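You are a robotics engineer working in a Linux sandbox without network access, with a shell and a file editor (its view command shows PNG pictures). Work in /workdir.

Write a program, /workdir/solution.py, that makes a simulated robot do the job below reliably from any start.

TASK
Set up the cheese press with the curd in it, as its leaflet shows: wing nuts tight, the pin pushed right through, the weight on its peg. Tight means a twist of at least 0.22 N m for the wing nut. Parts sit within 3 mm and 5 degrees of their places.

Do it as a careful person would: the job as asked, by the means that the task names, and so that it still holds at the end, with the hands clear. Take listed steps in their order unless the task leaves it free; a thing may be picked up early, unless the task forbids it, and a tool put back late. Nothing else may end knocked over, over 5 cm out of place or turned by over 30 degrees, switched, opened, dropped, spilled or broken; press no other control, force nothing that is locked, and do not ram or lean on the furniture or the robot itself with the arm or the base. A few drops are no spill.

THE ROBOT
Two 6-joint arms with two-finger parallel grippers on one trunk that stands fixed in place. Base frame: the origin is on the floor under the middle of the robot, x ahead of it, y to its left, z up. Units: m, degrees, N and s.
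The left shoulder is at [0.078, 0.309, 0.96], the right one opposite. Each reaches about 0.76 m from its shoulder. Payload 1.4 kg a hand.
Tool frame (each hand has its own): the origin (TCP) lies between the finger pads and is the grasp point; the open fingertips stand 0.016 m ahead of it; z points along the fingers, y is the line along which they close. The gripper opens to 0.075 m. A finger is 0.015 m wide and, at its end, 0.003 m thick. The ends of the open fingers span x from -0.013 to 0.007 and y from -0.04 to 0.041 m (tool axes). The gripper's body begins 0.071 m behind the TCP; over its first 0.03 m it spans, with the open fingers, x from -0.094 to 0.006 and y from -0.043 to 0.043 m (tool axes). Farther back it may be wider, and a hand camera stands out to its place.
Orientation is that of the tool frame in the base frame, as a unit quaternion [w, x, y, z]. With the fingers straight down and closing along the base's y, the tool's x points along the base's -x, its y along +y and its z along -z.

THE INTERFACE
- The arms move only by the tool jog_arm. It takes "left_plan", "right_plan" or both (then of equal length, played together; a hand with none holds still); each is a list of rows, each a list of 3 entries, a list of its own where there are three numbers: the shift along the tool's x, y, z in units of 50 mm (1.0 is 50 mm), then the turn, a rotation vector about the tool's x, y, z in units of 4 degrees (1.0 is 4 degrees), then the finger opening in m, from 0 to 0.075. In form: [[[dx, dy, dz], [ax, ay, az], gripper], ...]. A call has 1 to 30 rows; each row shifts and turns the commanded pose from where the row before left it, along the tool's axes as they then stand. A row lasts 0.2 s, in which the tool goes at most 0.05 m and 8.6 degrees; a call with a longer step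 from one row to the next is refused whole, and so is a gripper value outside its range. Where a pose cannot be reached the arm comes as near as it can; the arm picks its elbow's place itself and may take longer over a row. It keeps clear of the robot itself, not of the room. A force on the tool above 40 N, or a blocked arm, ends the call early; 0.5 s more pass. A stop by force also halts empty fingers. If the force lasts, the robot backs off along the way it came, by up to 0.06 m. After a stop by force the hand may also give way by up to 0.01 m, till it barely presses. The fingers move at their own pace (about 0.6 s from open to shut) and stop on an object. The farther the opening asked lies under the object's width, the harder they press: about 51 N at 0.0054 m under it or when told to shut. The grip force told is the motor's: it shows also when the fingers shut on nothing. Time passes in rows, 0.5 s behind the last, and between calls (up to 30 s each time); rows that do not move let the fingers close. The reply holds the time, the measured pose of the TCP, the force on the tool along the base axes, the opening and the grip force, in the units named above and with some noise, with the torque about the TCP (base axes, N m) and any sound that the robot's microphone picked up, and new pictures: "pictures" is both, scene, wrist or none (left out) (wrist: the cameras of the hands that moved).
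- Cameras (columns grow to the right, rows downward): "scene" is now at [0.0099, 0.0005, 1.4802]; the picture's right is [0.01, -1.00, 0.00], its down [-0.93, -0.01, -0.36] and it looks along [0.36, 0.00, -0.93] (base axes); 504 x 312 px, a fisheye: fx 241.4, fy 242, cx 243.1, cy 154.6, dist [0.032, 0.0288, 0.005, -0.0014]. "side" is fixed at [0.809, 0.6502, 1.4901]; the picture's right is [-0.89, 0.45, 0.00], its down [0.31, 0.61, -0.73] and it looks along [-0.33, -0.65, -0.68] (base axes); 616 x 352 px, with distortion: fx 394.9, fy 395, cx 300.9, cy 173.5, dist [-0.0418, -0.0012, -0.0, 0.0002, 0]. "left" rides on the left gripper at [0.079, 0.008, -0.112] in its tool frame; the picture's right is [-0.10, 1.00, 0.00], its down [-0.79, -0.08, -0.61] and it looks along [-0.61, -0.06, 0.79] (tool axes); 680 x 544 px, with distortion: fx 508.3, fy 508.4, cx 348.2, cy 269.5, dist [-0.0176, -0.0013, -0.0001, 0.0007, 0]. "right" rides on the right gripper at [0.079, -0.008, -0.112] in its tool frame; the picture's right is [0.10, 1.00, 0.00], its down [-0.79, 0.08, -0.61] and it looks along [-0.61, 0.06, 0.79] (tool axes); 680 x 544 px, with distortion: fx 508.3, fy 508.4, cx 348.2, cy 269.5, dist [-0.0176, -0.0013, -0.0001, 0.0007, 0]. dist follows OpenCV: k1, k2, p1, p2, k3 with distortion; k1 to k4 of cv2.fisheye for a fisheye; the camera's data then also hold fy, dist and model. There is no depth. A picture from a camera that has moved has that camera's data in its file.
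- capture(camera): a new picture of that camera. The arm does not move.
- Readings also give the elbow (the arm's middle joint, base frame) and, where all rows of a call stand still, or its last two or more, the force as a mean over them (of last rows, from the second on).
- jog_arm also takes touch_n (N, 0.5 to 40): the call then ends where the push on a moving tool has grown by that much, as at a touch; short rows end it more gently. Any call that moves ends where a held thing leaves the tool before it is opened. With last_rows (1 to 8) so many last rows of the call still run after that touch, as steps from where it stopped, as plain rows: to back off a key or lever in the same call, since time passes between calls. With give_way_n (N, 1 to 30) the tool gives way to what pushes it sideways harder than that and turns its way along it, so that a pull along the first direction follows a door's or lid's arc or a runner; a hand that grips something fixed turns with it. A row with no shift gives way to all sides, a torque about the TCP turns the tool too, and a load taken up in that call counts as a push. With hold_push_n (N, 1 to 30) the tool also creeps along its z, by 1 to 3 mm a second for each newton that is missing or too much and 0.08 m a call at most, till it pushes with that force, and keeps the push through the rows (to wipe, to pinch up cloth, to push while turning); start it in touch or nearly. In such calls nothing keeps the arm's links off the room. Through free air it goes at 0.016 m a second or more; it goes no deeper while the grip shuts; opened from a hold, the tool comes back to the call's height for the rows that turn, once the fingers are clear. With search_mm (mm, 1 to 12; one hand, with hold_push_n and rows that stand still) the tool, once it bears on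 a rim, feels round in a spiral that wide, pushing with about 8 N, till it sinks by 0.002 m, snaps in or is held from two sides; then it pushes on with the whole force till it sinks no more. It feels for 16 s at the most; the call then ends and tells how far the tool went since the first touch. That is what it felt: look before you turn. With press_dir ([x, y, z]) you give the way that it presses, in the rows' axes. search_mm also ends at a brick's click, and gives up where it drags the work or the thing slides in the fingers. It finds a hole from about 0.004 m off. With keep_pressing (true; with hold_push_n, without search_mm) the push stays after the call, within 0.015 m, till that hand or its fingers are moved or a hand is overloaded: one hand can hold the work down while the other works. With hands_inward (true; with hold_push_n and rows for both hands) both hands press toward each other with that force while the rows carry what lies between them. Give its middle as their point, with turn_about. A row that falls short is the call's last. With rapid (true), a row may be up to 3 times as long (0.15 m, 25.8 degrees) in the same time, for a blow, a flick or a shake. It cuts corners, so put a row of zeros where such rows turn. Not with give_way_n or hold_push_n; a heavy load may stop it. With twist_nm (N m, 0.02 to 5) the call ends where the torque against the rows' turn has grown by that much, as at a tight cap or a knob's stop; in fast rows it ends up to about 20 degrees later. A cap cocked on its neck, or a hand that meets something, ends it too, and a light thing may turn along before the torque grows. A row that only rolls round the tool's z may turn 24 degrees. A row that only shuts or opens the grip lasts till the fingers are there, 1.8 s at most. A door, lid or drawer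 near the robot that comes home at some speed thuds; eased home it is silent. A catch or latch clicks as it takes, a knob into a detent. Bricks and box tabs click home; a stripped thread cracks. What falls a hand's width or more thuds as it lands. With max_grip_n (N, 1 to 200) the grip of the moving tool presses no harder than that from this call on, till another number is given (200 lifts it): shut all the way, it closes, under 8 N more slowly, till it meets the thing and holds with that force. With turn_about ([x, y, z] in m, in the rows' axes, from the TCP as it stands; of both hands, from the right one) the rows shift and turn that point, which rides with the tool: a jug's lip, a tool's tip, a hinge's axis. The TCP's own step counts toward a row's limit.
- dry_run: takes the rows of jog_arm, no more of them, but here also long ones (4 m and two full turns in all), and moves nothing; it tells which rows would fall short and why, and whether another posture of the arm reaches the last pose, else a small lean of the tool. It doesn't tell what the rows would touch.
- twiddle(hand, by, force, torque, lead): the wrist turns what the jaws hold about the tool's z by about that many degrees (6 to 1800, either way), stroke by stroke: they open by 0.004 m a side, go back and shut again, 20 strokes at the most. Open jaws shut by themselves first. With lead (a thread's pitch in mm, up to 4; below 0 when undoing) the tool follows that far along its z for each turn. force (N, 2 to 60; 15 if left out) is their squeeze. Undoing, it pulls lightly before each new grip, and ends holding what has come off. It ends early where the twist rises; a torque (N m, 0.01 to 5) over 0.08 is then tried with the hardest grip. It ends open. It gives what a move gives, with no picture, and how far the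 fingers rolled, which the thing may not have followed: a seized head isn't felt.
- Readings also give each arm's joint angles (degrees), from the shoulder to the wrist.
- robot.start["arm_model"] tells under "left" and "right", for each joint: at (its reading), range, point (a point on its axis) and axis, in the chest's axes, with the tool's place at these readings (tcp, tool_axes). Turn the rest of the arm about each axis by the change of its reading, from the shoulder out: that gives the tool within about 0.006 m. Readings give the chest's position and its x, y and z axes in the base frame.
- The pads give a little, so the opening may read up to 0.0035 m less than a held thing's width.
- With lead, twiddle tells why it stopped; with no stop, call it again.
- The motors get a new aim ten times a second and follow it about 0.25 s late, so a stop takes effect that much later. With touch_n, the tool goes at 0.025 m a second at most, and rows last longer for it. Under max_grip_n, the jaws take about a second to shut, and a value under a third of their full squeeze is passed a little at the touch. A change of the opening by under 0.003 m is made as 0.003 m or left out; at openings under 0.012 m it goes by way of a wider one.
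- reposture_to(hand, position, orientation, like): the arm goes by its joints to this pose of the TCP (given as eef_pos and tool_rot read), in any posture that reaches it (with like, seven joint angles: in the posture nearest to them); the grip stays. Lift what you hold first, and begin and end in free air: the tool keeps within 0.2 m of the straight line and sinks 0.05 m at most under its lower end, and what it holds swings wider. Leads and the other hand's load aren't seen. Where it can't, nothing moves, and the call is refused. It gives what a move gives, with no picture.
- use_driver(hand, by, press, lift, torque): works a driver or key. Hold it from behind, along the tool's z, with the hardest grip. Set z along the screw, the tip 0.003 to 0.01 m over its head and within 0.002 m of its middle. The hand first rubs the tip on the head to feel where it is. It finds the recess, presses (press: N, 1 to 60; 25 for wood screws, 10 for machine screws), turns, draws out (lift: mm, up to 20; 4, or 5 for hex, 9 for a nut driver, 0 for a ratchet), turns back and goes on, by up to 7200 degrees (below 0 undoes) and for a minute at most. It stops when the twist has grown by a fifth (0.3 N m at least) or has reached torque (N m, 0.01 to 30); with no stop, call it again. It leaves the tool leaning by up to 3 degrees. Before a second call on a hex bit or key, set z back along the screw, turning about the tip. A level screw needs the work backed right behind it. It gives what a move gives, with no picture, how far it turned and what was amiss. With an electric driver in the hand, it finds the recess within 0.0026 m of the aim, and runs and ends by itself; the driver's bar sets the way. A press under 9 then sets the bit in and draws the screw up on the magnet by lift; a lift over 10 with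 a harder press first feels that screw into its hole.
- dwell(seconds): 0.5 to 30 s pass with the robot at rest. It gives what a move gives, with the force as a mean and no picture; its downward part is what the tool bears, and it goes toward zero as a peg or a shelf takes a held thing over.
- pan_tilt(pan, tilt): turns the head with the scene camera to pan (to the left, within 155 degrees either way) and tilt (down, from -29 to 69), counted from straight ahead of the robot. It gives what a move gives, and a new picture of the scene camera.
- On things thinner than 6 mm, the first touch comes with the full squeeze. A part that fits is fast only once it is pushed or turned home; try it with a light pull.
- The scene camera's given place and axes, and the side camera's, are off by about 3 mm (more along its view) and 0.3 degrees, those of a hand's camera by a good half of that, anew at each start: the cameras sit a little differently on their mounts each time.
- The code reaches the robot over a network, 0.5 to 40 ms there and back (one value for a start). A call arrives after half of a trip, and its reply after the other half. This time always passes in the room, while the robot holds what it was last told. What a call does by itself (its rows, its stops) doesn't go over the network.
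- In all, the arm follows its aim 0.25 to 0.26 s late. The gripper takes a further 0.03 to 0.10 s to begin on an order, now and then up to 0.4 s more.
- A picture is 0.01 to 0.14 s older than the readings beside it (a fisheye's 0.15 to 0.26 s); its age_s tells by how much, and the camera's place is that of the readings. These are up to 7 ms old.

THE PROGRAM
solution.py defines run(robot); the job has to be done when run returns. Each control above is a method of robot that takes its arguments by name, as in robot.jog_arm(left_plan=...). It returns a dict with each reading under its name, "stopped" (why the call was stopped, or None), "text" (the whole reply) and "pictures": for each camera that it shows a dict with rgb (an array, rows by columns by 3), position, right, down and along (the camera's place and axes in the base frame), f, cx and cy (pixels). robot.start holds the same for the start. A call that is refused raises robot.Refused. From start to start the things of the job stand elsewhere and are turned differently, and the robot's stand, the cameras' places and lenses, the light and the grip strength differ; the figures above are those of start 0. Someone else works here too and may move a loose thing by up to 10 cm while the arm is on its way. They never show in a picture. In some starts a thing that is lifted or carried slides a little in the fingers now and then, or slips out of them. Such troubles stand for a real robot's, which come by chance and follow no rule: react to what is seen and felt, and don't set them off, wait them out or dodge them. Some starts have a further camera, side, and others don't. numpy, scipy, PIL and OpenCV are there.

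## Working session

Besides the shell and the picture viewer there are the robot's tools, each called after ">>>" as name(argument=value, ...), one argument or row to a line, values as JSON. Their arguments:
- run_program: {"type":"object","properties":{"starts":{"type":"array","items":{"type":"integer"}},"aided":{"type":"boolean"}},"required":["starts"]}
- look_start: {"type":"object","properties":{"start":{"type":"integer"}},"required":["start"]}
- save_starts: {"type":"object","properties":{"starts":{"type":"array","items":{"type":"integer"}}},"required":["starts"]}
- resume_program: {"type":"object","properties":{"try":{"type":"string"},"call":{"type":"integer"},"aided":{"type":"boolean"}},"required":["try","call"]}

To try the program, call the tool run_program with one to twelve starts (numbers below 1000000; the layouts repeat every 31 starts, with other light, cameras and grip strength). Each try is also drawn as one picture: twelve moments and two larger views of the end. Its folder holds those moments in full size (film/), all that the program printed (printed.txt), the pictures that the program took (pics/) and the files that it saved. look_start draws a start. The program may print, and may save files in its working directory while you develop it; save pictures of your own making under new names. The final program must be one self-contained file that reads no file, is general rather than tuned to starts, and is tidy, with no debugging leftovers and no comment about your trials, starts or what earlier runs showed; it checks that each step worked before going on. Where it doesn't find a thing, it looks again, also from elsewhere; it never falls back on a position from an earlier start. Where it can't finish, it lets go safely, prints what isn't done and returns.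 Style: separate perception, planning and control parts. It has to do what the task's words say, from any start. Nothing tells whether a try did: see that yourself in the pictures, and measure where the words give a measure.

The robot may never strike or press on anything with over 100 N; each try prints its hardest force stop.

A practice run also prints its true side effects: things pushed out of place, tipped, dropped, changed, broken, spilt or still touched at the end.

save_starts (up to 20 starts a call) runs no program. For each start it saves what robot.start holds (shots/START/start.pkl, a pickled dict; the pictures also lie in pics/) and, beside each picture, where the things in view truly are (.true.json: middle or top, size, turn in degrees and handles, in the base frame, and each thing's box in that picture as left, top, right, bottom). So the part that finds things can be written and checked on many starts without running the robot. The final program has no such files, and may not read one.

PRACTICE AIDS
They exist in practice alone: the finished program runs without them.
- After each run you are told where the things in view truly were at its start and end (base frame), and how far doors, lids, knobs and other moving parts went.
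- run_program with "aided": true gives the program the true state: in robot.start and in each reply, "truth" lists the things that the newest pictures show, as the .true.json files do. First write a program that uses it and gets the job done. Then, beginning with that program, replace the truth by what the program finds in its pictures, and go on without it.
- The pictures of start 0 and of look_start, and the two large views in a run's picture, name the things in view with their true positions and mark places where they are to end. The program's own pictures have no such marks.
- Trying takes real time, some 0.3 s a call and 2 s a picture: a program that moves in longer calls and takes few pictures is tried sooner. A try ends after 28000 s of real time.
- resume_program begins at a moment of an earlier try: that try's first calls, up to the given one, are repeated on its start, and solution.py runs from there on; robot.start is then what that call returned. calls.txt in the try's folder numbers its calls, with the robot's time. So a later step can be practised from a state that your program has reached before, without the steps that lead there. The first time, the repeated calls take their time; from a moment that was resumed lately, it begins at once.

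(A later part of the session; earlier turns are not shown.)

View /workdir/tmp/a.png

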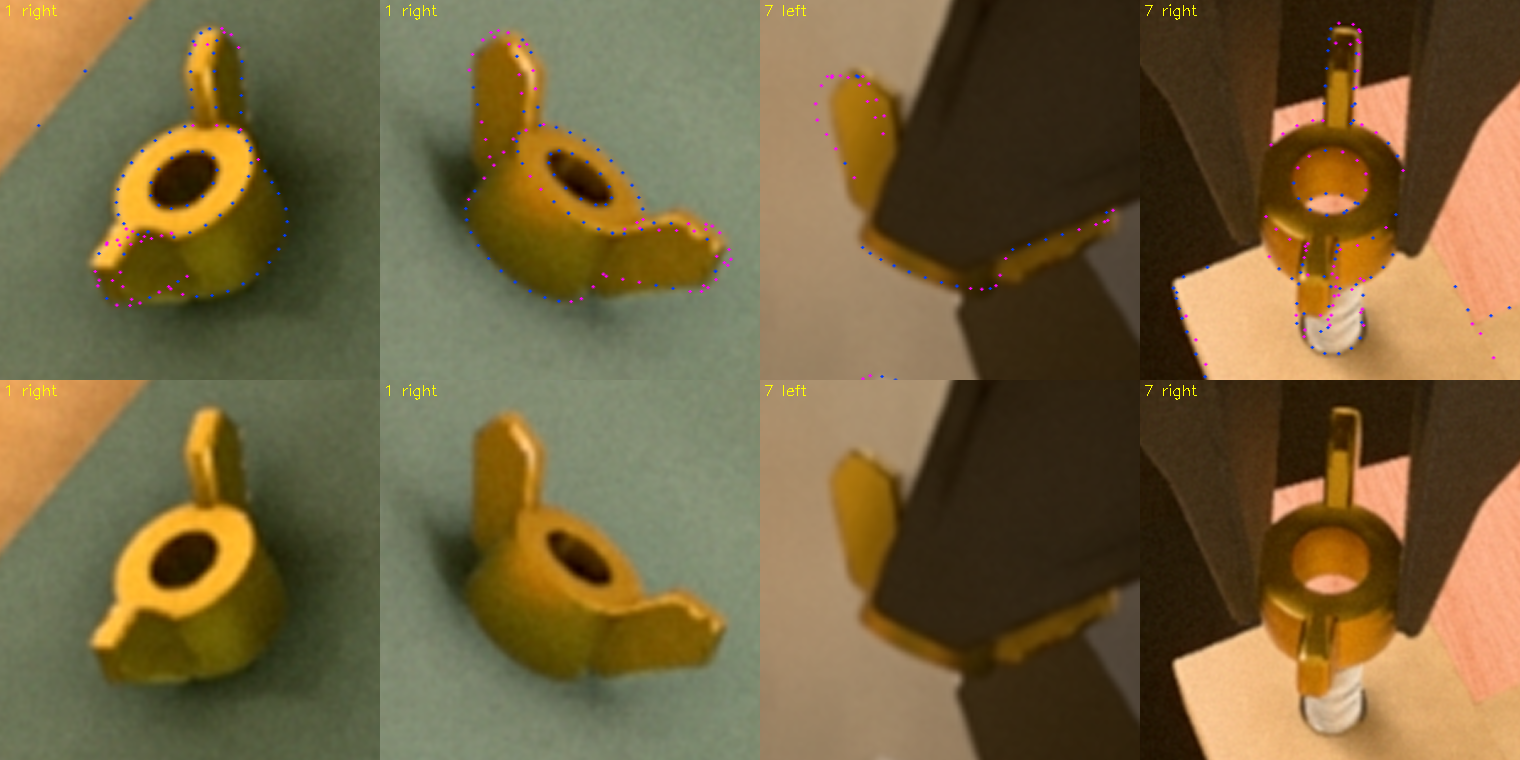

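```bash
cd /workdir && export OMP_NUM_THREADS=1 OPENBLAS_NUM_THREADS=1 && cat > tmp/wg.py <<'EOF'
import sys; sys.path.insert(0,'/workdir/dev')
from hv import *
body=Shape([Tube(17,0,11,'brass',bore=8.2)],step=1.5)
ims=[]
for r,n in (('027',1),('017',1),('027',7)):
    sc,views,free,seen,_=get(r,n); t=free[-1]
    for v in views:
        P=t.pose(v.postures); eye=carry(inverse(P),v.pose()[:3,3]); 
        if abs(unit(eye)[1])<0.35: continue
        xs,zs=np.meshgrid(np.arange(-22,22,1/14),np.arange(22,-3,-1/14))
        px=v.project(carry(P,np.c_[xs.ravel(),np.full(xs.size,1.7*np.sign(eye[1])),zs.ravel()]*MM)).reshape(*xs.shape,2).astype(np.float32)
        im=cv2.remap(v.rgb,px,None,cv2.INTER_CUBIC)[...,::-1].copy()
        for x in range(-20,21,2):
            for z in range(0,21,2): cv2.circle(im,(int((x+22)*14),int((22-z)*14)),2 if x%10==0 and z%10==0 else 1,(255,255,255),-1)
        ims.append(im); print(r,n,unit(eye))
ims+= [ims[0]*0]*(len(ims)%2)
cv2.imwrite('/workdir/tmp/a.png',np.vstack([np.hstack(ims[i:i+2]) for i in range(0,len(ims),2)]))
EOF
python tmp/wg.py
```

```text
027 1 [-0.52 -0.51  0.69]
027 1 [-0.22  0.84  0.49]
017 1 [-0.29  0.89  0.34]
027 7 [ 0.24 -0.95  0.21]
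```

View /workdir/tmp/a.png

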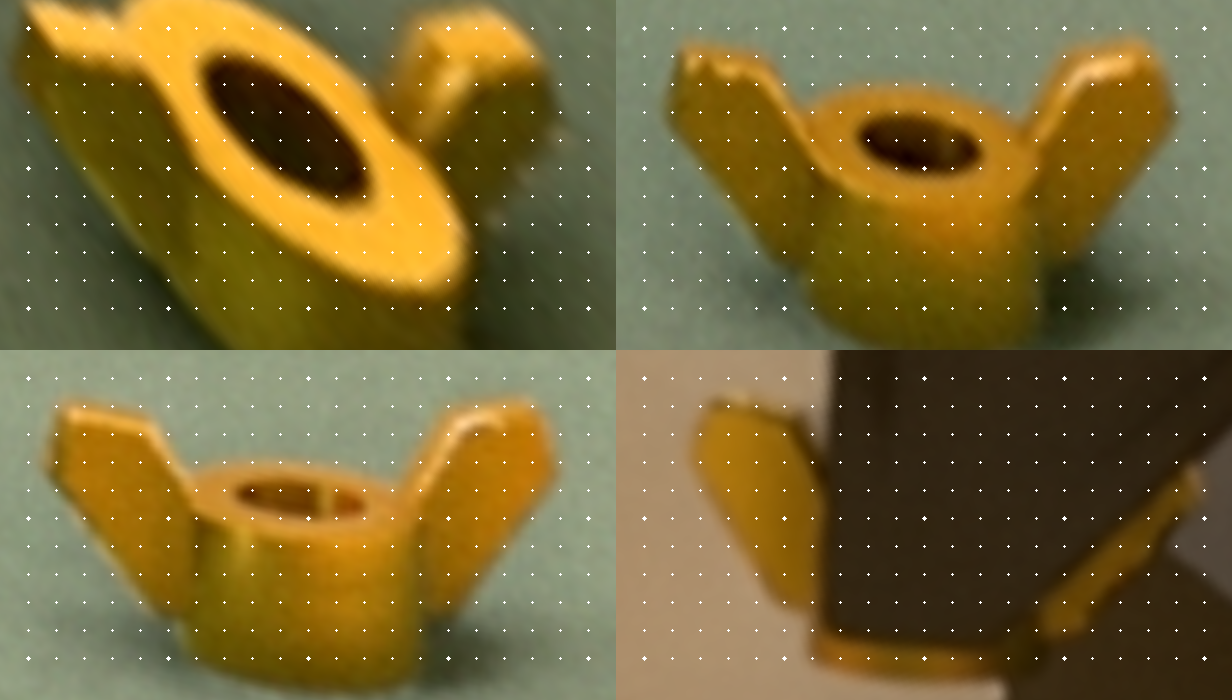

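```bash
cd /workdir && export OMP_NUM_THREADS=1 OPENBLAS_NUM_THREADS=1 && cat > tmp/wg2.py <<'EOF'
import sys; sys.path.insert(0,'/workdir/dev')
from hv import *
def nut(D,D2,h,b,z0,x0,x1,z1,x2,z2,x3,z3,z4,t,s,sb):
    o=((7,z0),(x0,z0),(x1,z1),(x2,z2),(x3,z3),(7,z4))
    return Shape([Tube(D,0,h,'brass',bore=b,soft=sb)]+[Hull([(k*x,y,z) for x,z in o for y in both(t)],'brass',s) for k in(1,-1)],step=1.5)
P=dict(D=16.6,D2=16,h=11,b=8.4,z0=3,x0=10,x1=18.2,z1=13.7,x2=17,z2=17.7,x3=11.8,z3=16.5,z4=9,t=1.7,s=.4,sb=.4)
data=[]
for r,ns in (('027',(1,2,3,4)),('017',(1,2,3)),('026',(1,2,4))):
    V=[]
    for n in ns:
        sc,views,free,seen,_=get(r,n)
        if n==1: t=free[-1]; sc0=sc
        data.append((free[-1],views,[]))
for r,n in (('027',7),('027',8),('017',12)):
    try: sc,views,free,seen,_=get(r,n); data.append((free[-1],views,[])); print(r,n,len(views),free[-1].kind,free[-1].parent)
    except Exception as e: print(e)
def total(sh,refit):
    a=b=0
    for t,V,o in data:
        t.shape=sh
        if refit: adjust(V,[t],[t.error],o,refit)
        for m in matches_of(V,[t],o,3): a+=m.weights@np.max(m.clear*np.exp(-0.5*(m.offsets/0.9)**2),axis=1); b+=m.weights.sum()
    return a/b
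for t,V,o in data:
    if t.parent in HANDS: t.error.value*=0
for st in (.6,.3,.3,.15):
    best=total(nut(**P),(8,4,3)); print(best)
    for k in P:
        if k=='D2': continue
        for sg in(1,-1):
            while True:
                Q=dict(P); Q[k]=round(Q[k]+sg*st,2)
                if Q[k]<0: break
                v=total(nut(**Q),None)
                if v<=best: break
                P,best=Q,v
print(best,P); total(nut(**P),(4,3))
for t,V,o in data: print(t.parent,t.error.value[:3]/MM,t.error.value[3:]/DEG,[round(float(support([m])),2) for m in matches_of(V,[t],o,3)])
for n in (6,7,10,13,25,26,27):
    sc,views,free,seen,_=get('029',n); t=free[-1]; t.shape=nut(**P); t.error.value*=0; adjust(views,[t],[t.error],sc.things,(8,4,3)); print(n,t.error.value[:3]/MM,t.error.value[3:]/DEG,sc.fit(t,views))
EOF
python tmp/wg2.py
```

```text
027 7 2 nut right
027 8 2 nut right
017 12 2 nut right
0.5656649699602407
0.5975840216569132
0.6172761188619255
0.6182914455541811
0.6187629515722181 {'D': 16.9, 'D2': 16, 'h': 11, 'b': 8.4, 'z0': 2.7, 'x0': 10.6, 'x1': 18.2, 'z1': 13.1, 'x2': 16.4, 'z2': 17.85, 'x3': 11.2, 'z3': 17.4, 'z4': 10.05, 't': 1.7, 's': 1.3, 'sb': 0.4}
None [-0.01  0.02 -0.  ] [ 0.   0.  -1.4] [0.68, 0.67]
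None [ 0.01 -0.2   0.  ] [-0.   -0.   -0.72] [0.65]
None [-0.04 -0.06  0.  ] [-0.   -0.    0.45] [0.64]
None [0.09 0.02 0.  ] [ 0.   -0.    0.36] [0.66]
None [-0.16 -0.08  0.  ] [ 0.   -0.   -0.74] [0.59, 0.61]
None [ 0.01 -0.06 -0.  ] [ 0.   -0.   -1.14] [0.63]
None [-0.03 -0.   -0.  ] [-0.   -0.    0.01] [0.63]
None [ 0.01 -0.03  0.  ] [ 0.    0.   -1.07] [0.67, 0.67]
None [-0.02 -0.1   0.  ] [-0.   -0.   -0.83] [0.64]
None [ 0.28 -0.1   0.  ] [ 0.   -0.    0.92] [0.63]
right [ 0.94  0.53 -0.02] [-1.04 -1.08 -0.01] [0.53, 0.62]
right [ 1.03  0.5  -0.09] [-1.19 -1.38 -0.12] [0.49, 0.62]
right [0.18 0.42 0.26] [-2.01 -1.21  0.31] [0.47, 0.53]
6 [0.39 0.57 1.25] [-0.98 -2.71  0.39] 0.60319636250543
7 [0.14 0.66 1.65] [-0.71 -2.47  0.12] 0.6101521959151534
10 [0.12 0.67 1.59] [-0.89 -2.15  0.07] 0.5631971135601218
13 [0.08 0.63 1.77] [-0.94 -2.34  0.1 ] 0.5741853955590848
25 [0.58 0.61 1.26] [-0.68 -4.78 -1.2 ] 0.6369013854484409
26 [0.51 0.55 1.19] [-1.18 -4.09 -1.3 ] 0.6213968590899677
27 [-1.5   0.17  3.74] [-1.93 -3.05 -1.72] 0.5934667741670171
```

```bash
cd /workdir && export OMP_NUM_THREADS=1 OPENBLAS_NUM_THREADS=1 && cat > tmp/e5.py <<'EOF'
import sys; sys.path.insert(0,'/workdir/dev')
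from ed import *
cut('10','def wing','SHAPES','''def wing(side):
    outline = ((7, 2.8), (10.4, 2.8), (18.2, 13.3), (16.7, 17.8), (11.4, 17.1), (7, 10))
    return Hull([(side * x, y, z) for x, z in outline for y in both(1.7)], "brass", soft=1)


''')
sub('10','Tube(17, 0, 11, "brass", bore=8.2)','Tube(16.9, 0, 11, "brass", bore=8.4)')
sub('50','rays = unit(rng.uniform([-0.15, -0.4, 1], [0.15, -0.1, 1], (count, 3)))','rays = unit(rng.uniform([-wide, -0.42, 1], [wide, -0.1, 1], (count, 3)))')
sub('50','def aimed_postures(limb, targets, distances, rng):','def aimed_postures(limb, targets, distances, rng, wide=0.15):')
sub('50','rng.uniform(*distances, count), rng)','rng.uniform(*distances, count), rng, 0.45)')
sub('80','(0.2, 0.4), np.nan','(0.22, 0.48), np.nan')
sub('dev/harness.py',"for x in job.scene.things: x.shape = x.shape if x.parent in HANDS else SHAPES[x.kind]","for x in job.scene.things: x.shape = x.shape if x.parent in HANDS and x.kind == 'curd' else SHAPES[x.kind]")
EOF
python tmp/e5.py; cat > dev/x_nut2.py <<'EOF'
def run(robot):
    job, label, extra = begin(robot); H = job.hands; rig = job.rig; robot = rig.robot; scene = job.scene
    d, arm = extra['d'], H.arms[extra['hand']]; seat = d.seat; thing = d.thing; w = H.arms[other_than(arm.hand)]
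    try:
        screens = [(t.shape, t.pose(rig.postures())) for t in scene.press() + [thing]]
        if H.watch(w, d.sights(scene.press()), [arm.limb.camera.pose(rig.postures())[:3, 3]], (0.22, 0.48), (), screens): d.eyes = HANDS
        thing.error.value *= 0; H.measure(d, reach=12)
        for _ in range(3):
            lift = d.errors(rig.postures())[0]
            rig.sway(arm, d.tool(lift), d.tool(lift - 0.008), 0.002); H.measure(d); say(rig.reading[arm.hand + '_wrist_force'])
        rig.relax(arm); checkpoint('down', d=d, hand=arm.hand)
        for _ in range(3):
            r = robot.twiddle(hand=arm.hand, by=360, force=15, torque=0.3, lead=2); rig.note(r); say(arm.joints() / DEG, r['stopped'], arm.gap)
            H.measure(d)
    except Trouble as e:
        say('TROUBLE', e)
EOF
./build.sh dev/harness.py dev/x_nut2.py && python dev/dry.py /workdir/runs/029_start2/ck_*_in.pkl 2>&1 | tail
```

```text
--- 2: t 896 cpu 0 done 7
```

>>> resume_program(
  try="029_start2",
  call=444,
)

```text
start 2: the program ran to its end; ended at 997 s after 23 calls; force stops 0; side effects: none; picture: runs/030_start2/film.png
truly, at the start (base frame, m): cheese press base middle [0.475, 0.031, 0.817], turned 2.0 degrees; whey dish middle [0.524, 0.464, 0.758], turned 95.0 degrees; cheese mould middle [0.442, 0.224, 0.776], turned -3.0 degrees; cheese curd middle [0.389, 0.327, 0.77], turned -45.0 degrees; round follower middle [0.28, 0.191, 0.763], turned -31.0 degrees; press pillar middle [0.369, 0.4, 0.796], turned -106.0 degrees; press pillar middle [0.279, 0.333, 0.796], turned -66.0 degrees; press bridge middle [0.536, -0.339, 0.78], turned 92.0 degrees; press plunger middle [0.597, 0.189, 0.769], turned 9.0 degrees; press lever middle [0.605,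 -0.324, 0.769], turned 79.0 degrees; pivot pin middle [0.316, -0.29, 0.754], turned -75.0 degrees; iron weight middle [0.326, -0.423, 0.764], turned 152.0 degrees; wing nut middle [0.457, -0.232, 0.759], turned 20.0 degrees; wing nut middle [0.445, -0.376, 0.759], turned -7.0 degrees; curd board middle [0.431, 0.321, 0.753], turned -87.0 degrees; lever board middle [0.472, -0.322, 0.745], turned -88.0 degrees
truly, at the end (base frame, m): cheese press base middle [0.371, 0.074, 0.817], turned 7.0 degrees; whey dish middle [0.336, 0.072, 0.777], turned 43.0 degrees; cheese mould middle [0.336, 0.072, 0.798], turned -45.0 degrees; round follower middle [0.337, 0.072, 0.828], turned -40.0 degrees; press pillar middle [0.423, 0.081, 0.814], turned -144.0 degrees; press pillar middle [0.249, 0.059, 0.814], turned -131.0 degrees; press bridge middle [0.337, 0.07, 0.89], turned 7.0 degrees; press plunger middle [0.597, 0.189, 0.769], turned 9.0 degrees; press lever middle [0.605, -0.324, 0.769], turned 79.0 degrees; pivot pin middle [0.316, -0.29, 0.754], turned -75.0 degrees; iron weight middle [0.326, -0.423, 0.764], turned 152.0 degrees; wing nut middle [0.249, 0.059, 0.892], turned 91.0 degrees; wing nut middle [0.445, -0.376, 0.759], turned -7.0 degrees; curd board middle [0.431, 0.321, 0.753], turned -87.0 degrees
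resume /workdir/runs/029_start2/ck_880.6_in.pkl 880.6 off 0.3 mm
884   v1 nut fit 0.46/0.54 lift 16.6/19 aside 1.2 tilt 4.9 inhand [ 1.3  0.3 -0.5][-2.1 -2.2 -1.5]
889   v2 nut fit 0.50/0.53 lift 11.4/19 aside 0.2 tilt 0.6 inhand [ 1.   0.4 -0.1][-2.  -2.  -1.4]
889 [-2.2, -1.6, -0.5]
893   v3 nut fit 0.50/0.54 lift 6.5/19 aside 0.2 tilt 0.5 inhand [1.1 0.2 0.1][-2.  -2.6 -1.3]
893 [-0.7, 0.5, 0.6]
898   v4 nut fit 0.51/0.50 lift 6.7/19 aside 0.2 tilt 0.7 inhand [ 1.2  0.1 -0. ][-2.  -2.7 -1.2]
898 [1.2, 1.6, 2.7]
900 == CK down call 458 cpu 4
900   NOTE twiddle stopped: the arm has no room for the strokes
927 [ 63.2  41.6  65.3  69.3  90.6 -13.7] the arm has no room for the strokes 0.016
927   v5 nut fit 0.37/0.34 lift 6.5/19 aside 1.4 tilt 6.9 inhand [ 0.9 -0.2 -1.4][-3.5 -3.7 -2.4]
927   NOTE twiddle stopped: the arm was blocked (arm near the other arm); the commanded pose is now the measured one
989 [59.  41.4 59.6 76.7 90.5 32.4] the arm was blocked (arm near the other arm); the commanded pose is now the measured one 0.0604
989   v6 nut fit 0.08/0.18 lift 31.6/19 aside 3.7 tilt 7.5 inhand [ 1.1  0.4 -0.2][-0.1 -5.   0.8]
989   NOTE twiddle stopped: the jaws are shut, and hold nothing
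997 [59.  41.4 59.7 76.7 90.6 32.4] the jaws are shut, and hold nothing 0.0
997   v7 nut fit 0.11/0.19 lift 34.7/19 aside 5.1 tilt 8.2 inhand [ 2.7  0.2 -3.1][-1.5 -5.6  1.2]
```

```bash
cd /workdir && export OMP_NUM_THREADS=1 OPENBLAS_NUM_THREADS=1 && N=6 S=260 RAW=1 python dev/hv.py 030 4:35 5:35 6:45; ls runs/030_start2/film
```

```text
00_726s.png
01_766s.png
02_766s.png
03_807s.png
04_807s.png
05_851s.png
06_851s.png
07_898s.png
08_898s.png
09_989s.png
10_989s.png
11_997s.png
```

View /workdir/tmp/a.png

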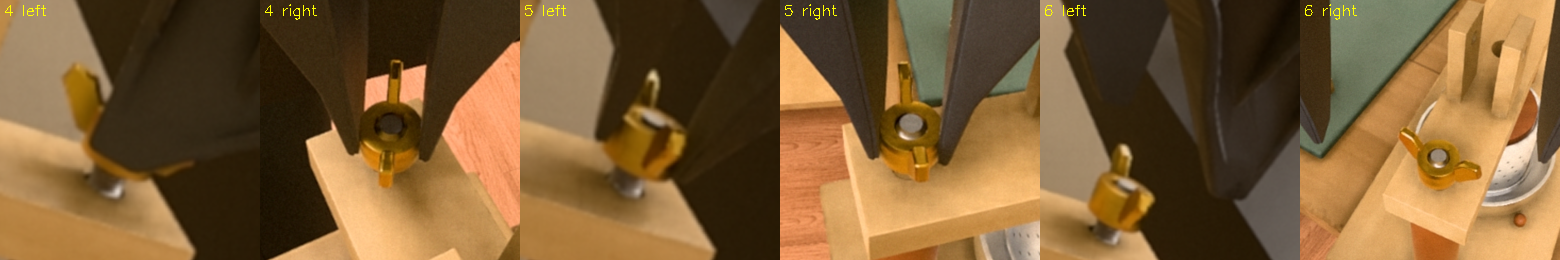

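```bash
cd /workdir && export OMP_NUM_THREADS=1 OPENBLAS_NUM_THREADS=1 && cat > tmp/e6.py <<'EOF'
import sys; sys.path.insert(0,'/workdir/dev')
from ed import *
sub('52','def rod_tops','''class Turning:
    """Half turns of a nut on its rod: the hand, its hold, and the nut's yaw on the base at which they end."""

    YAWS = -np.arange(24) * 15 * DEG

    def __init__(self, scene, postures, base_pose, seat, nut=None):
        self.cost, self.pinch = np.inf, PINCHES["nut"][0]
        holds = self.pinch.holds[(self.pinch.holds[:, 2, 2] < -0.8) & (self.pinch.holds[:, 1, 1] > 0)]
        tools = base_pose @ seat.pose @ turn(Z * self.YAWS[:, None]) @ holds[:, None]
        stations = np.stack([tools, tools @ shift(-Z * BACK)], axis=2)
        for hand in HANDS:
            costs = tool_costs(Space(scene, hand, postures, [nut], scene.press()), stations, self.pinch.opening)
            arcs = np.max([np.roll(costs, steps, axis=1) for steps in range(13)], axis=0)
            if arcs.min() < self.cost:
                row, column = np.unravel_index(np.argmin(arcs), arcs.shape)
                self.cost, self.hand, self.hold, self.end = arcs.min(), hand, holds[row], self.YAWS[column]

    def take(self, nut):
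        """The take that begins the next stroke, and the angle from there to the stroke's end."""
        yaw = np.arctan2(*nut.local()[1::-1, 0]) - self.end
        angle = (yaw - 20 * DEG) % np.pi + 20 * DEG
        hold = turn(Z * (min(angle, np.pi) - yaw)) @ self.hold
        return Take(self.cost, self.hand, self.pinch, hold, hold), min(angle, np.pi)


def rod_tops''')
sub('52','for yaw in (-25, 0, 25)]','for yaw in (0, -25, 25)]')
sub('80','''            self.scene.follow([view], [thing], reaches=reaches)
''','''            self.scene.follow([view], [thing.parent, thing] if thing.parent else [thing], reaches=reaches)
''')
EOF
python tmp/e6.py; cat > dev/x_nut2.py <<'EOF'
def run(robot):
    job, label, extra = begin(robot); H = job.hands; rig = job.rig; robot = rig.robot; scene = job.scene
    d, arm = extra['d'], H.arms[extra['hand']]; seat = d.seat; nut = d.thing; base = d.host
    NS = spread_of([0.3, 0.3, 1], [0.5, 0.5, 12])
    def nutat(): p = inverse(base.pose()) @ nut.pose(rig.postures()); return p[2, 3] - seat.pose[2, 3], np.arctan2(p[1, 0], p[0, 0])
    try:
        H.park(H.arms[other_than(arm.hand)])
        lift, yaw = nutat(); nut.assume(shift(Z * lift) @ seat.pose @ turn(Z * yaw), NS, base); H.let_go(arm)
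        T = Turning(scene, rig.postures(), base.pose(), seat, nut); say('turning', T.hand, T.cost, T.end / DEG, T.hold[:3, 2] * 10)
        for n in range(14):
            take, angle = T.take(nut); arm = H.arms[take.hand]
            H.reach_for(arm, nut, take); say('NUT', n, nutat()[0] / MM, nutat()[1] / DEG, 'angle', angle / DEG, 'base', base.pose()[:2, 3] / MM, np.arctan2(*base.pose()[1::-1, 0]) / DEG)
            rig.grip(arm, 0, 12); lift, yaw = nutat()
            t0, c, ax = arm.tool(), nut.pose()[:3, 3], base.pose()[:3, 2]; out = []; stop = False
            for part in np.array_split(np.linspace(0, angle, int(angle / (7.4 * DEG)) + 2)[1:], int(angle / (22 * DEG)) + 1):
                path = arm.reaching(shift(-ax * part[:, None] * 0.0015 / 6.28) @ turn(-ax * part[:, None], c) @ t0)
                rig.send(arm, arm.glide_rows(path, [arm.exerting(q, -1.5 * ax, c) for q in path]))
                lag = (arm.aim - arm.posture.read) / DEG; rel = inverse(arm.chain.tool(path[-1])) @ arm.tool()
                out.append(f'{lag[5]:.1f}/{rig.reading[arm.hand + "_wrist_torque"][2]:.2f}/{rel[2,3]/MM:.1f}')
                if abs(lag[5]) > 1.3: stop = True; break
            say(' lag/torque/z', *out)
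            nut.assume(shift(Z * lift) @ seat.pose @ turn(Z * (yaw - part[-1])), NS, base)
            scene.follow([rig.look(arm.hand)], [base, nut]); say(' after', nutat()[0] / MM, 'slip', (nutat()[1] - yaw + part[-1]) / DEG % 360); nut.recentre()
            if stop: checkpoint('snug', d=d, hand=arm.hand); break
            H.let_go(arm)
    except Trouble as e:
        say('TROUBLE', e)
EOF
./build.sh dev/harness.py dev/x_nut2.py && python dev/dry.py -v /workdir/runs/030_start2/ck_*_down.pkl 2>&1 | cut -c1-170 | head -24
```

```text
908 turning right 7.577994116573686 -29.999999999999996 [ 2.6  0.  -9.7]
911     stroke 28 miss [ 0.4 -1.8  4.4]
914     stroke 28 miss [-0.  -0.2  0.4]
916     stroke 0 miss [-0.1 -0.1  0.2]
916   reach True miss [-0.1  0.1 -0.2]
916 NUT 0 6.757380659455636 149.8888097374015 angle 179.8888097374015 base [374.3  76.6] 6.888906412156969
917   grip right gap 16.0 force 22.9
928  lag/torque/z 0.0/0.00/2.1 0.0/0.00/2.0 0.0/0.00/1.9 0.0/0.00/1.8 0.0/0.00/4.0 0.0/0.00/4.8 0.0/0.00/5.0 0.0/0.00/5.0 0.0/0.00/5.1
928  after 6.757380659455636 slip 0.0
940     stroke 28 miss [-0.1 -0.2  0.4]
942     stroke 0 miss [ 0. -0.  0.]
942   reach True miss [ 0.  0. -0.]
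942 NUT 1 6.757380659455636 -29.999999999999986 angle 180.0 base [374.3  76.6] 6.888906412156969
944   grip right gap 16.0 force 22.9
955  lag/torque/z 0.0/0.00/2.2 0.0/0.00/2.1 0.0/0.00/2.0 0.0/0.00/1.9 0.0/0.00/4.0 0.0/0.00/4.4 0.0/0.00/4.5 0.0/0.00/4.7 0.0/0.00/4.8
955  after 6.757380659455636 slip 0.0
967     stroke 28 miss [-0.  -0.1  0.2]
969     stroke 0 miss [ 0. -0.  0.]
969   reach True miss [ 0.  0. -0.]
969 NUT 2 6.757380659455636 150.00000000000003 angle 180.0 base [374.3  76.6] 6.888906412156969
970   grip right gap 16.0 force 22.9
982  lag/torque/z 0.0/0.00/2.2 0.0/0.00/2.1 0.0/0.00/2.0 0.0/0.00/1.9 0.0/0.00/3.9 0.0/0.00/4.1 0.0/0.00/4.2 0.0/0.00/4.4 0.0/0.00/4.5
982  after 6.757380659455636 slip 0.0
994     stroke 28 miss [-0.  -0.1  0.1]
```

```bash
cd /workdir && ls && wc -l src/* dev/*.py && cat dev/x_nut2.py && cat build.sh && ./ck 030 | tail -5
```

```text
__pycache__
build.sh
ck
dev
pics
runs
shots
solution.py
src
start0
tmp
   257 src/00_head.py
   108 src/10_parts.py
    90 src/15_chain.py
   137 src/20_frames.py
   249 src/22_view.py
   303 src/24_search.py
   128 src/26_scene.py
   165 src/50_space.py
   364 src/52_moves.py
   239 src/70_rig.py
   215 src/80_hands.py
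    63 src/90_job.py
    44 dev/dry.py
    14 dev/ed.py
    25 dev/fake.py
    88 dev/harness.py
  2406 dev/hlib.py
    15 dev/hv.py
  2318 dev/lib.py
    18 dev/plot.py
    33 dev/viz.py
    32 dev/x_ctl.py
    41 dev/x_ctl2.py
    25 dev/x_ctl3.py
    24 dev/x_guard.py
    32 dev/x_nut.py
    27 dev/x_nut2.py
    14 dev/x_run.py
    34 dev/x_survey.py
   150 dev/xlib.py
  7658 total
def run(robot):
    job, label, extra = begin(robot); H = job.hands; rig = job.rig; robot = rig.robot; scene = job.scene
    d, arm = extra['d'], H.arms[extra['hand']]; seat = d.seat; nut = d.thing; base = d.host
    NS = spread_of([0.3, 0.3, 1], [0.5, 0.5, 12])
    def nutat(): p = inverse(base.pose()) @ nut.pose(rig.postures()); return p[2, 3] - seat.pose[2, 3], np.arctan2(p[1, 0], p[0, 0])
    try:
        H.park(H.arms[other_than(arm.hand)])
        lift, yaw = nutat(); nut.assume(shift(Z * lift) @ seat.pose @ turn(Z * yaw), NS, base); H.let_go(arm)
        T = Turning(scene, rig.postures(), base.pose(), seat, nut); say('turning', T.hand, T.cost, T.end / DEG, T.hold[:3, 2] * 10)
        for n in range(14):
            take, angle = T.take(nut); arm = H.arms[take.hand]
            H.reach_for(arm, nut, take); say('NUT', n, nutat()[0] / MM, nutat()[1] / DEG, 'angle', angle / DEG, 'base', base.pose()[:2, 3] / MM, np.arctan2(*base.pose()[1::-1, 0]) / DEG)
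            rig.grip(arm, 0, 12); lift, yaw = nutat()
            t0, c, ax = arm.tool(), nut.pose()[:3, 3], base.pose()[:3, 2]; out = []; stop = False
            for part in np.array_split(np.linspace(0, angle, int(angle / (7.4 * DEG)) + 2)[1:], int(angle / (22 * DEG)) + 1):
                path = arm.reaching(shift(-ax * part[:, None] * 0.0015 / 6.28) @ turn(-ax * part[:, None], c) @ t0)
                rig.send(arm, arm.glide_rows(path, [arm.exerting(q, -1.5 * ax, c) for q in path]))
                lag = (arm.aim - arm.posture.read) / DEG; rel = inverse(arm.chain.tool(path[-1])) @ arm.tool()
                out.append(f'{lag[5]:.1f}/{rig.reading[arm.hand + "_wrist_torque"][2]:.2f}/{rel[2,3]/MM:.1f}')
                if abs(lag[5]) > 1.3: stop = True; break
            say(' lag/torque/z', *out)
            nut.assume(shift(Z * lift) @ seat.pose @ turn(Z * (yaw - part[-1])), NS, base)
            scene.follow([rig.look(arm.hand)], [base, nut]); say(' after', nutat()[0] / MM, 'slip', (nutat()[1] - yaw + part[-1]) / DEG % 360); nut.recentre()
            if stop: checkpoint('snug', d=d, hand=arm.hand); break
            H.let_go(arm)
    except Trouble as e:
        say('TROUBLE', e)
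#!/bin/bash
# usage: build.sh [extra files...]  -> solution.py (src + extras); lib.py is src only
cd /workdir; cat src/*.py > dev/lib.py; cat src/*.py dev/harness.py > dev/hlib.py; cat src/*.py "$@" > solution.py; python -m py_compile solution.py
030_start2 down:458
```

>>> resume_program(
  try="030_start2",
  call=458,
)

```text
start 2: the program ran to its end; ended at 1295 s after 268 calls; force stops 0; side effects: none; picture: runs/031_start2/film.png
truly, at the start (base frame, m): cheese press base middle [0.475, 0.031, 0.817], turned 2.0 degrees; whey dish middle [0.524, 0.464, 0.758], turned 95.0 degrees; cheese mould middle [0.442, 0.224, 0.776], turned -3.0 degrees; cheese curd middle [0.389, 0.327, 0.77], turned -45.0 degrees; round follower middle [0.28, 0.191, 0.763], turned -31.0 degrees; press pillar middle [0.369, 0.4, 0.796], turned -106.0 degrees; press pillar middle [0.279, 0.333, 0.796], turned -66.0 degrees; press bridge middle [0.536, -0.339, 0.78], turned 92.0 degrees; press plunger middle [0.597, 0.189, 0.769], turned 9.0 degrees; press lever middle [0.605, -0.324, 0.769], turned 79.0 degrees; pivot pin middle [0.316, -0.29, 0.754], turned -75.0 degrees; iron weight middle [0.326, -0.423, 0.764], turned 152.0 degrees; wing nut middle [0.457, -0.232, 0.759], turned 20.0 degrees; wing nut middle [0.445, -0.376, 0.759], turned -7.0 degrees; curd board middle [0.431, 0.321, 0.753], turned -87.0 degrees; lever board middle [0.472, -0.322, 0.745], turned -88.0 degrees
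truly, at the end (base frame, m): cheese press base middle [0.371, 0.074, 0.817], turned 7.0 degrees; whey dish middle [0.336, 0.072, 0.777], turned 43.0 degrees; cheese mould middle [0.336, 0.073, 0.798], turned -45.0 degrees; round follower middle [0.337, 0.073, 0.828], turned -40.0 degrees; press pillar middle [0.423, 0.081, 0.814], turned -144.0 degrees; press pillar middle [0.249, 0.059, 0.814], turned -131.0 degrees; press bridge middle [0.336, 0.07, 0.89], turned 7.0 degrees; press plunger middle [0.597, 0.189, 0.769], turned 9.0 degrees; press lever middle [0.605, -0.324, 0.769], turned 79.0 degrees; pivot pin middle [0.316, -0.29, 0.754], turned -75.0 degrees; iron weight middle [0.326, -0.423, 0.764], turned 152.0 degrees; wing nut middle [0.249, 0.059, 0.885], turned 2.0 degrees; wing nut middle [0.445, -0.376, 0.759], turned -7.0 degrees; curd board middle [0.431, 0.321, 0.753], turned -87.0 degrees
27670604417185 slip 2.146172383250132
1193   v43 nut fit 0.57 moved [ 0.2 -0.1 -0.4]
1196     stroke 28 miss [ 0.6 -0.2  0.9]
1196   v44 nut fit 0.61 moved [0.  0.1 0.1]
1198     stroke 0 miss [0.6 0.2 0.2]
1198   v45 nut fit 0.53 moved [-0.4  0.2  0.1]
1198   reach True miss [ 0.9 -0.2 -0.3]
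1198 NUT 10 2.0719670325385353 174.606458920454 angle 180.0 base [373.3  76.9] 6.990760548305901
1201   grip right gap 16.0 force 13.3
1213  lag/torque/z 0.7/0.13/0.1 0.6/0.06/0.4 0.4/0.08/0.5 0.5/0.15/0.5 0.7/0.10/0.3 0.5/0.09/-0.2 0.7/0.10/0.0 0.7/0.11/-0.2 0.7/0.09/-0.2
1213   v46 nut fit 0.49 moved [ 0.6  0.6 -0.5]
1213  after 1.5570140794989307 slip 3.07476990843017
1219   v47 nut fit 0.55 moved [ 0.2 -0.8  0.1]
1222     stroke 28 miss [0.7 0.7 0.6]
1222   v48 nut fit 0.54 moved [ 0.   0.6 -0.2]
1224     stroke 0 miss [-0.7 -0.5 -0.5]
1224   v49 nut fit 0.51 moved [ 0.1 -0.2  0.1]
1224   reach True miss [ 0.9 -0.1  0.5]
1224 NUT 11 1.5357909551196869 -3.749416832975131 angle 27.68122882888419 base [373.9  77.3] 7.057016305683398
1227   grip right gap 16.0 force 15.4
1229  lag/torque/z 0.5/0.11/-0.4 0.7/0.12/-0.2
1229   v50 nut fit 0.54 moved [-0.   0.4 -0.3]
1229  after 1.2678451790032463 slip 2.7624823529196862
1240   v51 nut fit 0.59 moved [-0.1 -0.9 -0.2]
1243     stroke 28 miss [-0.  -0.3  0. ]
1243   v52 nut fit 0.60 moved [-0.3  0.   0.1]
1245     stroke 0 miss [0.6 0.1 0.2]
1245   v53 nut fit 0.51 moved [ 0.2 -0.2  0.1]
1245   reach True miss [ 0.4 -0.6 -0.2]
1245 NUT 12 1.3360161113052937 -29.85517756738802 angle 180.0 base [373.5  76.5] 6.915901961896217
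1248   grip right gap 16.0 force 15.0
1260  lag/torque/z 0.5/0.11/0.6 0.9/0.10/0.7 0.7/0.08/1.0 0.9/0.08/0.6 0.8/0.11/-0.1 0.7/0.10/-0.1 0.7/0.09/0.1 0.8/0.07/0.0 0.8/0.05/-0.0
1260   v54 nut fit 0.38 moved [ 0.1  0.8 -0.5]
1260  after 0.8382853454983463 slip 2.155640154025093
1271   v55 nut fit 0.58 moved [ 0.1 -0.6 -0.3]
1273     stroke 28 miss [1.6 0.9 1.2]
1273   v56 nut fit 0.55 moved [ 0.2 -0.2  0.1]
1276     stroke 0 miss [-0.2  0.1 -0.1]
1276   v57 nut fit 0.57 moved [-0.7  0.   0. ]
1276   reach True miss [ 0.3 -0.1 -0. ]
1276 NUT 13 0.7348537382048104 162.76736399685194 angle 180.0 base [373.2  76.5] 6.896213277563695
1278   grip right gap 16.0 force 12.9
1290  lag/torque/z 0.9/0.07/0.8 0.8/0.16/0.9 0.5/0.12/0.8 0.7/0.10/0.2 0.6/0.08/0.5 0.8/0.11/-0.0 0.9/0.10/-0.2 0.7/0.08/-0.3 0.7/0.10/-0.4
1290   v58 nut fit 0.46 moved [ 0.4  0.6 -0.4]
1290  after 0.36815475968421385 slip 0.6969452280908467
```

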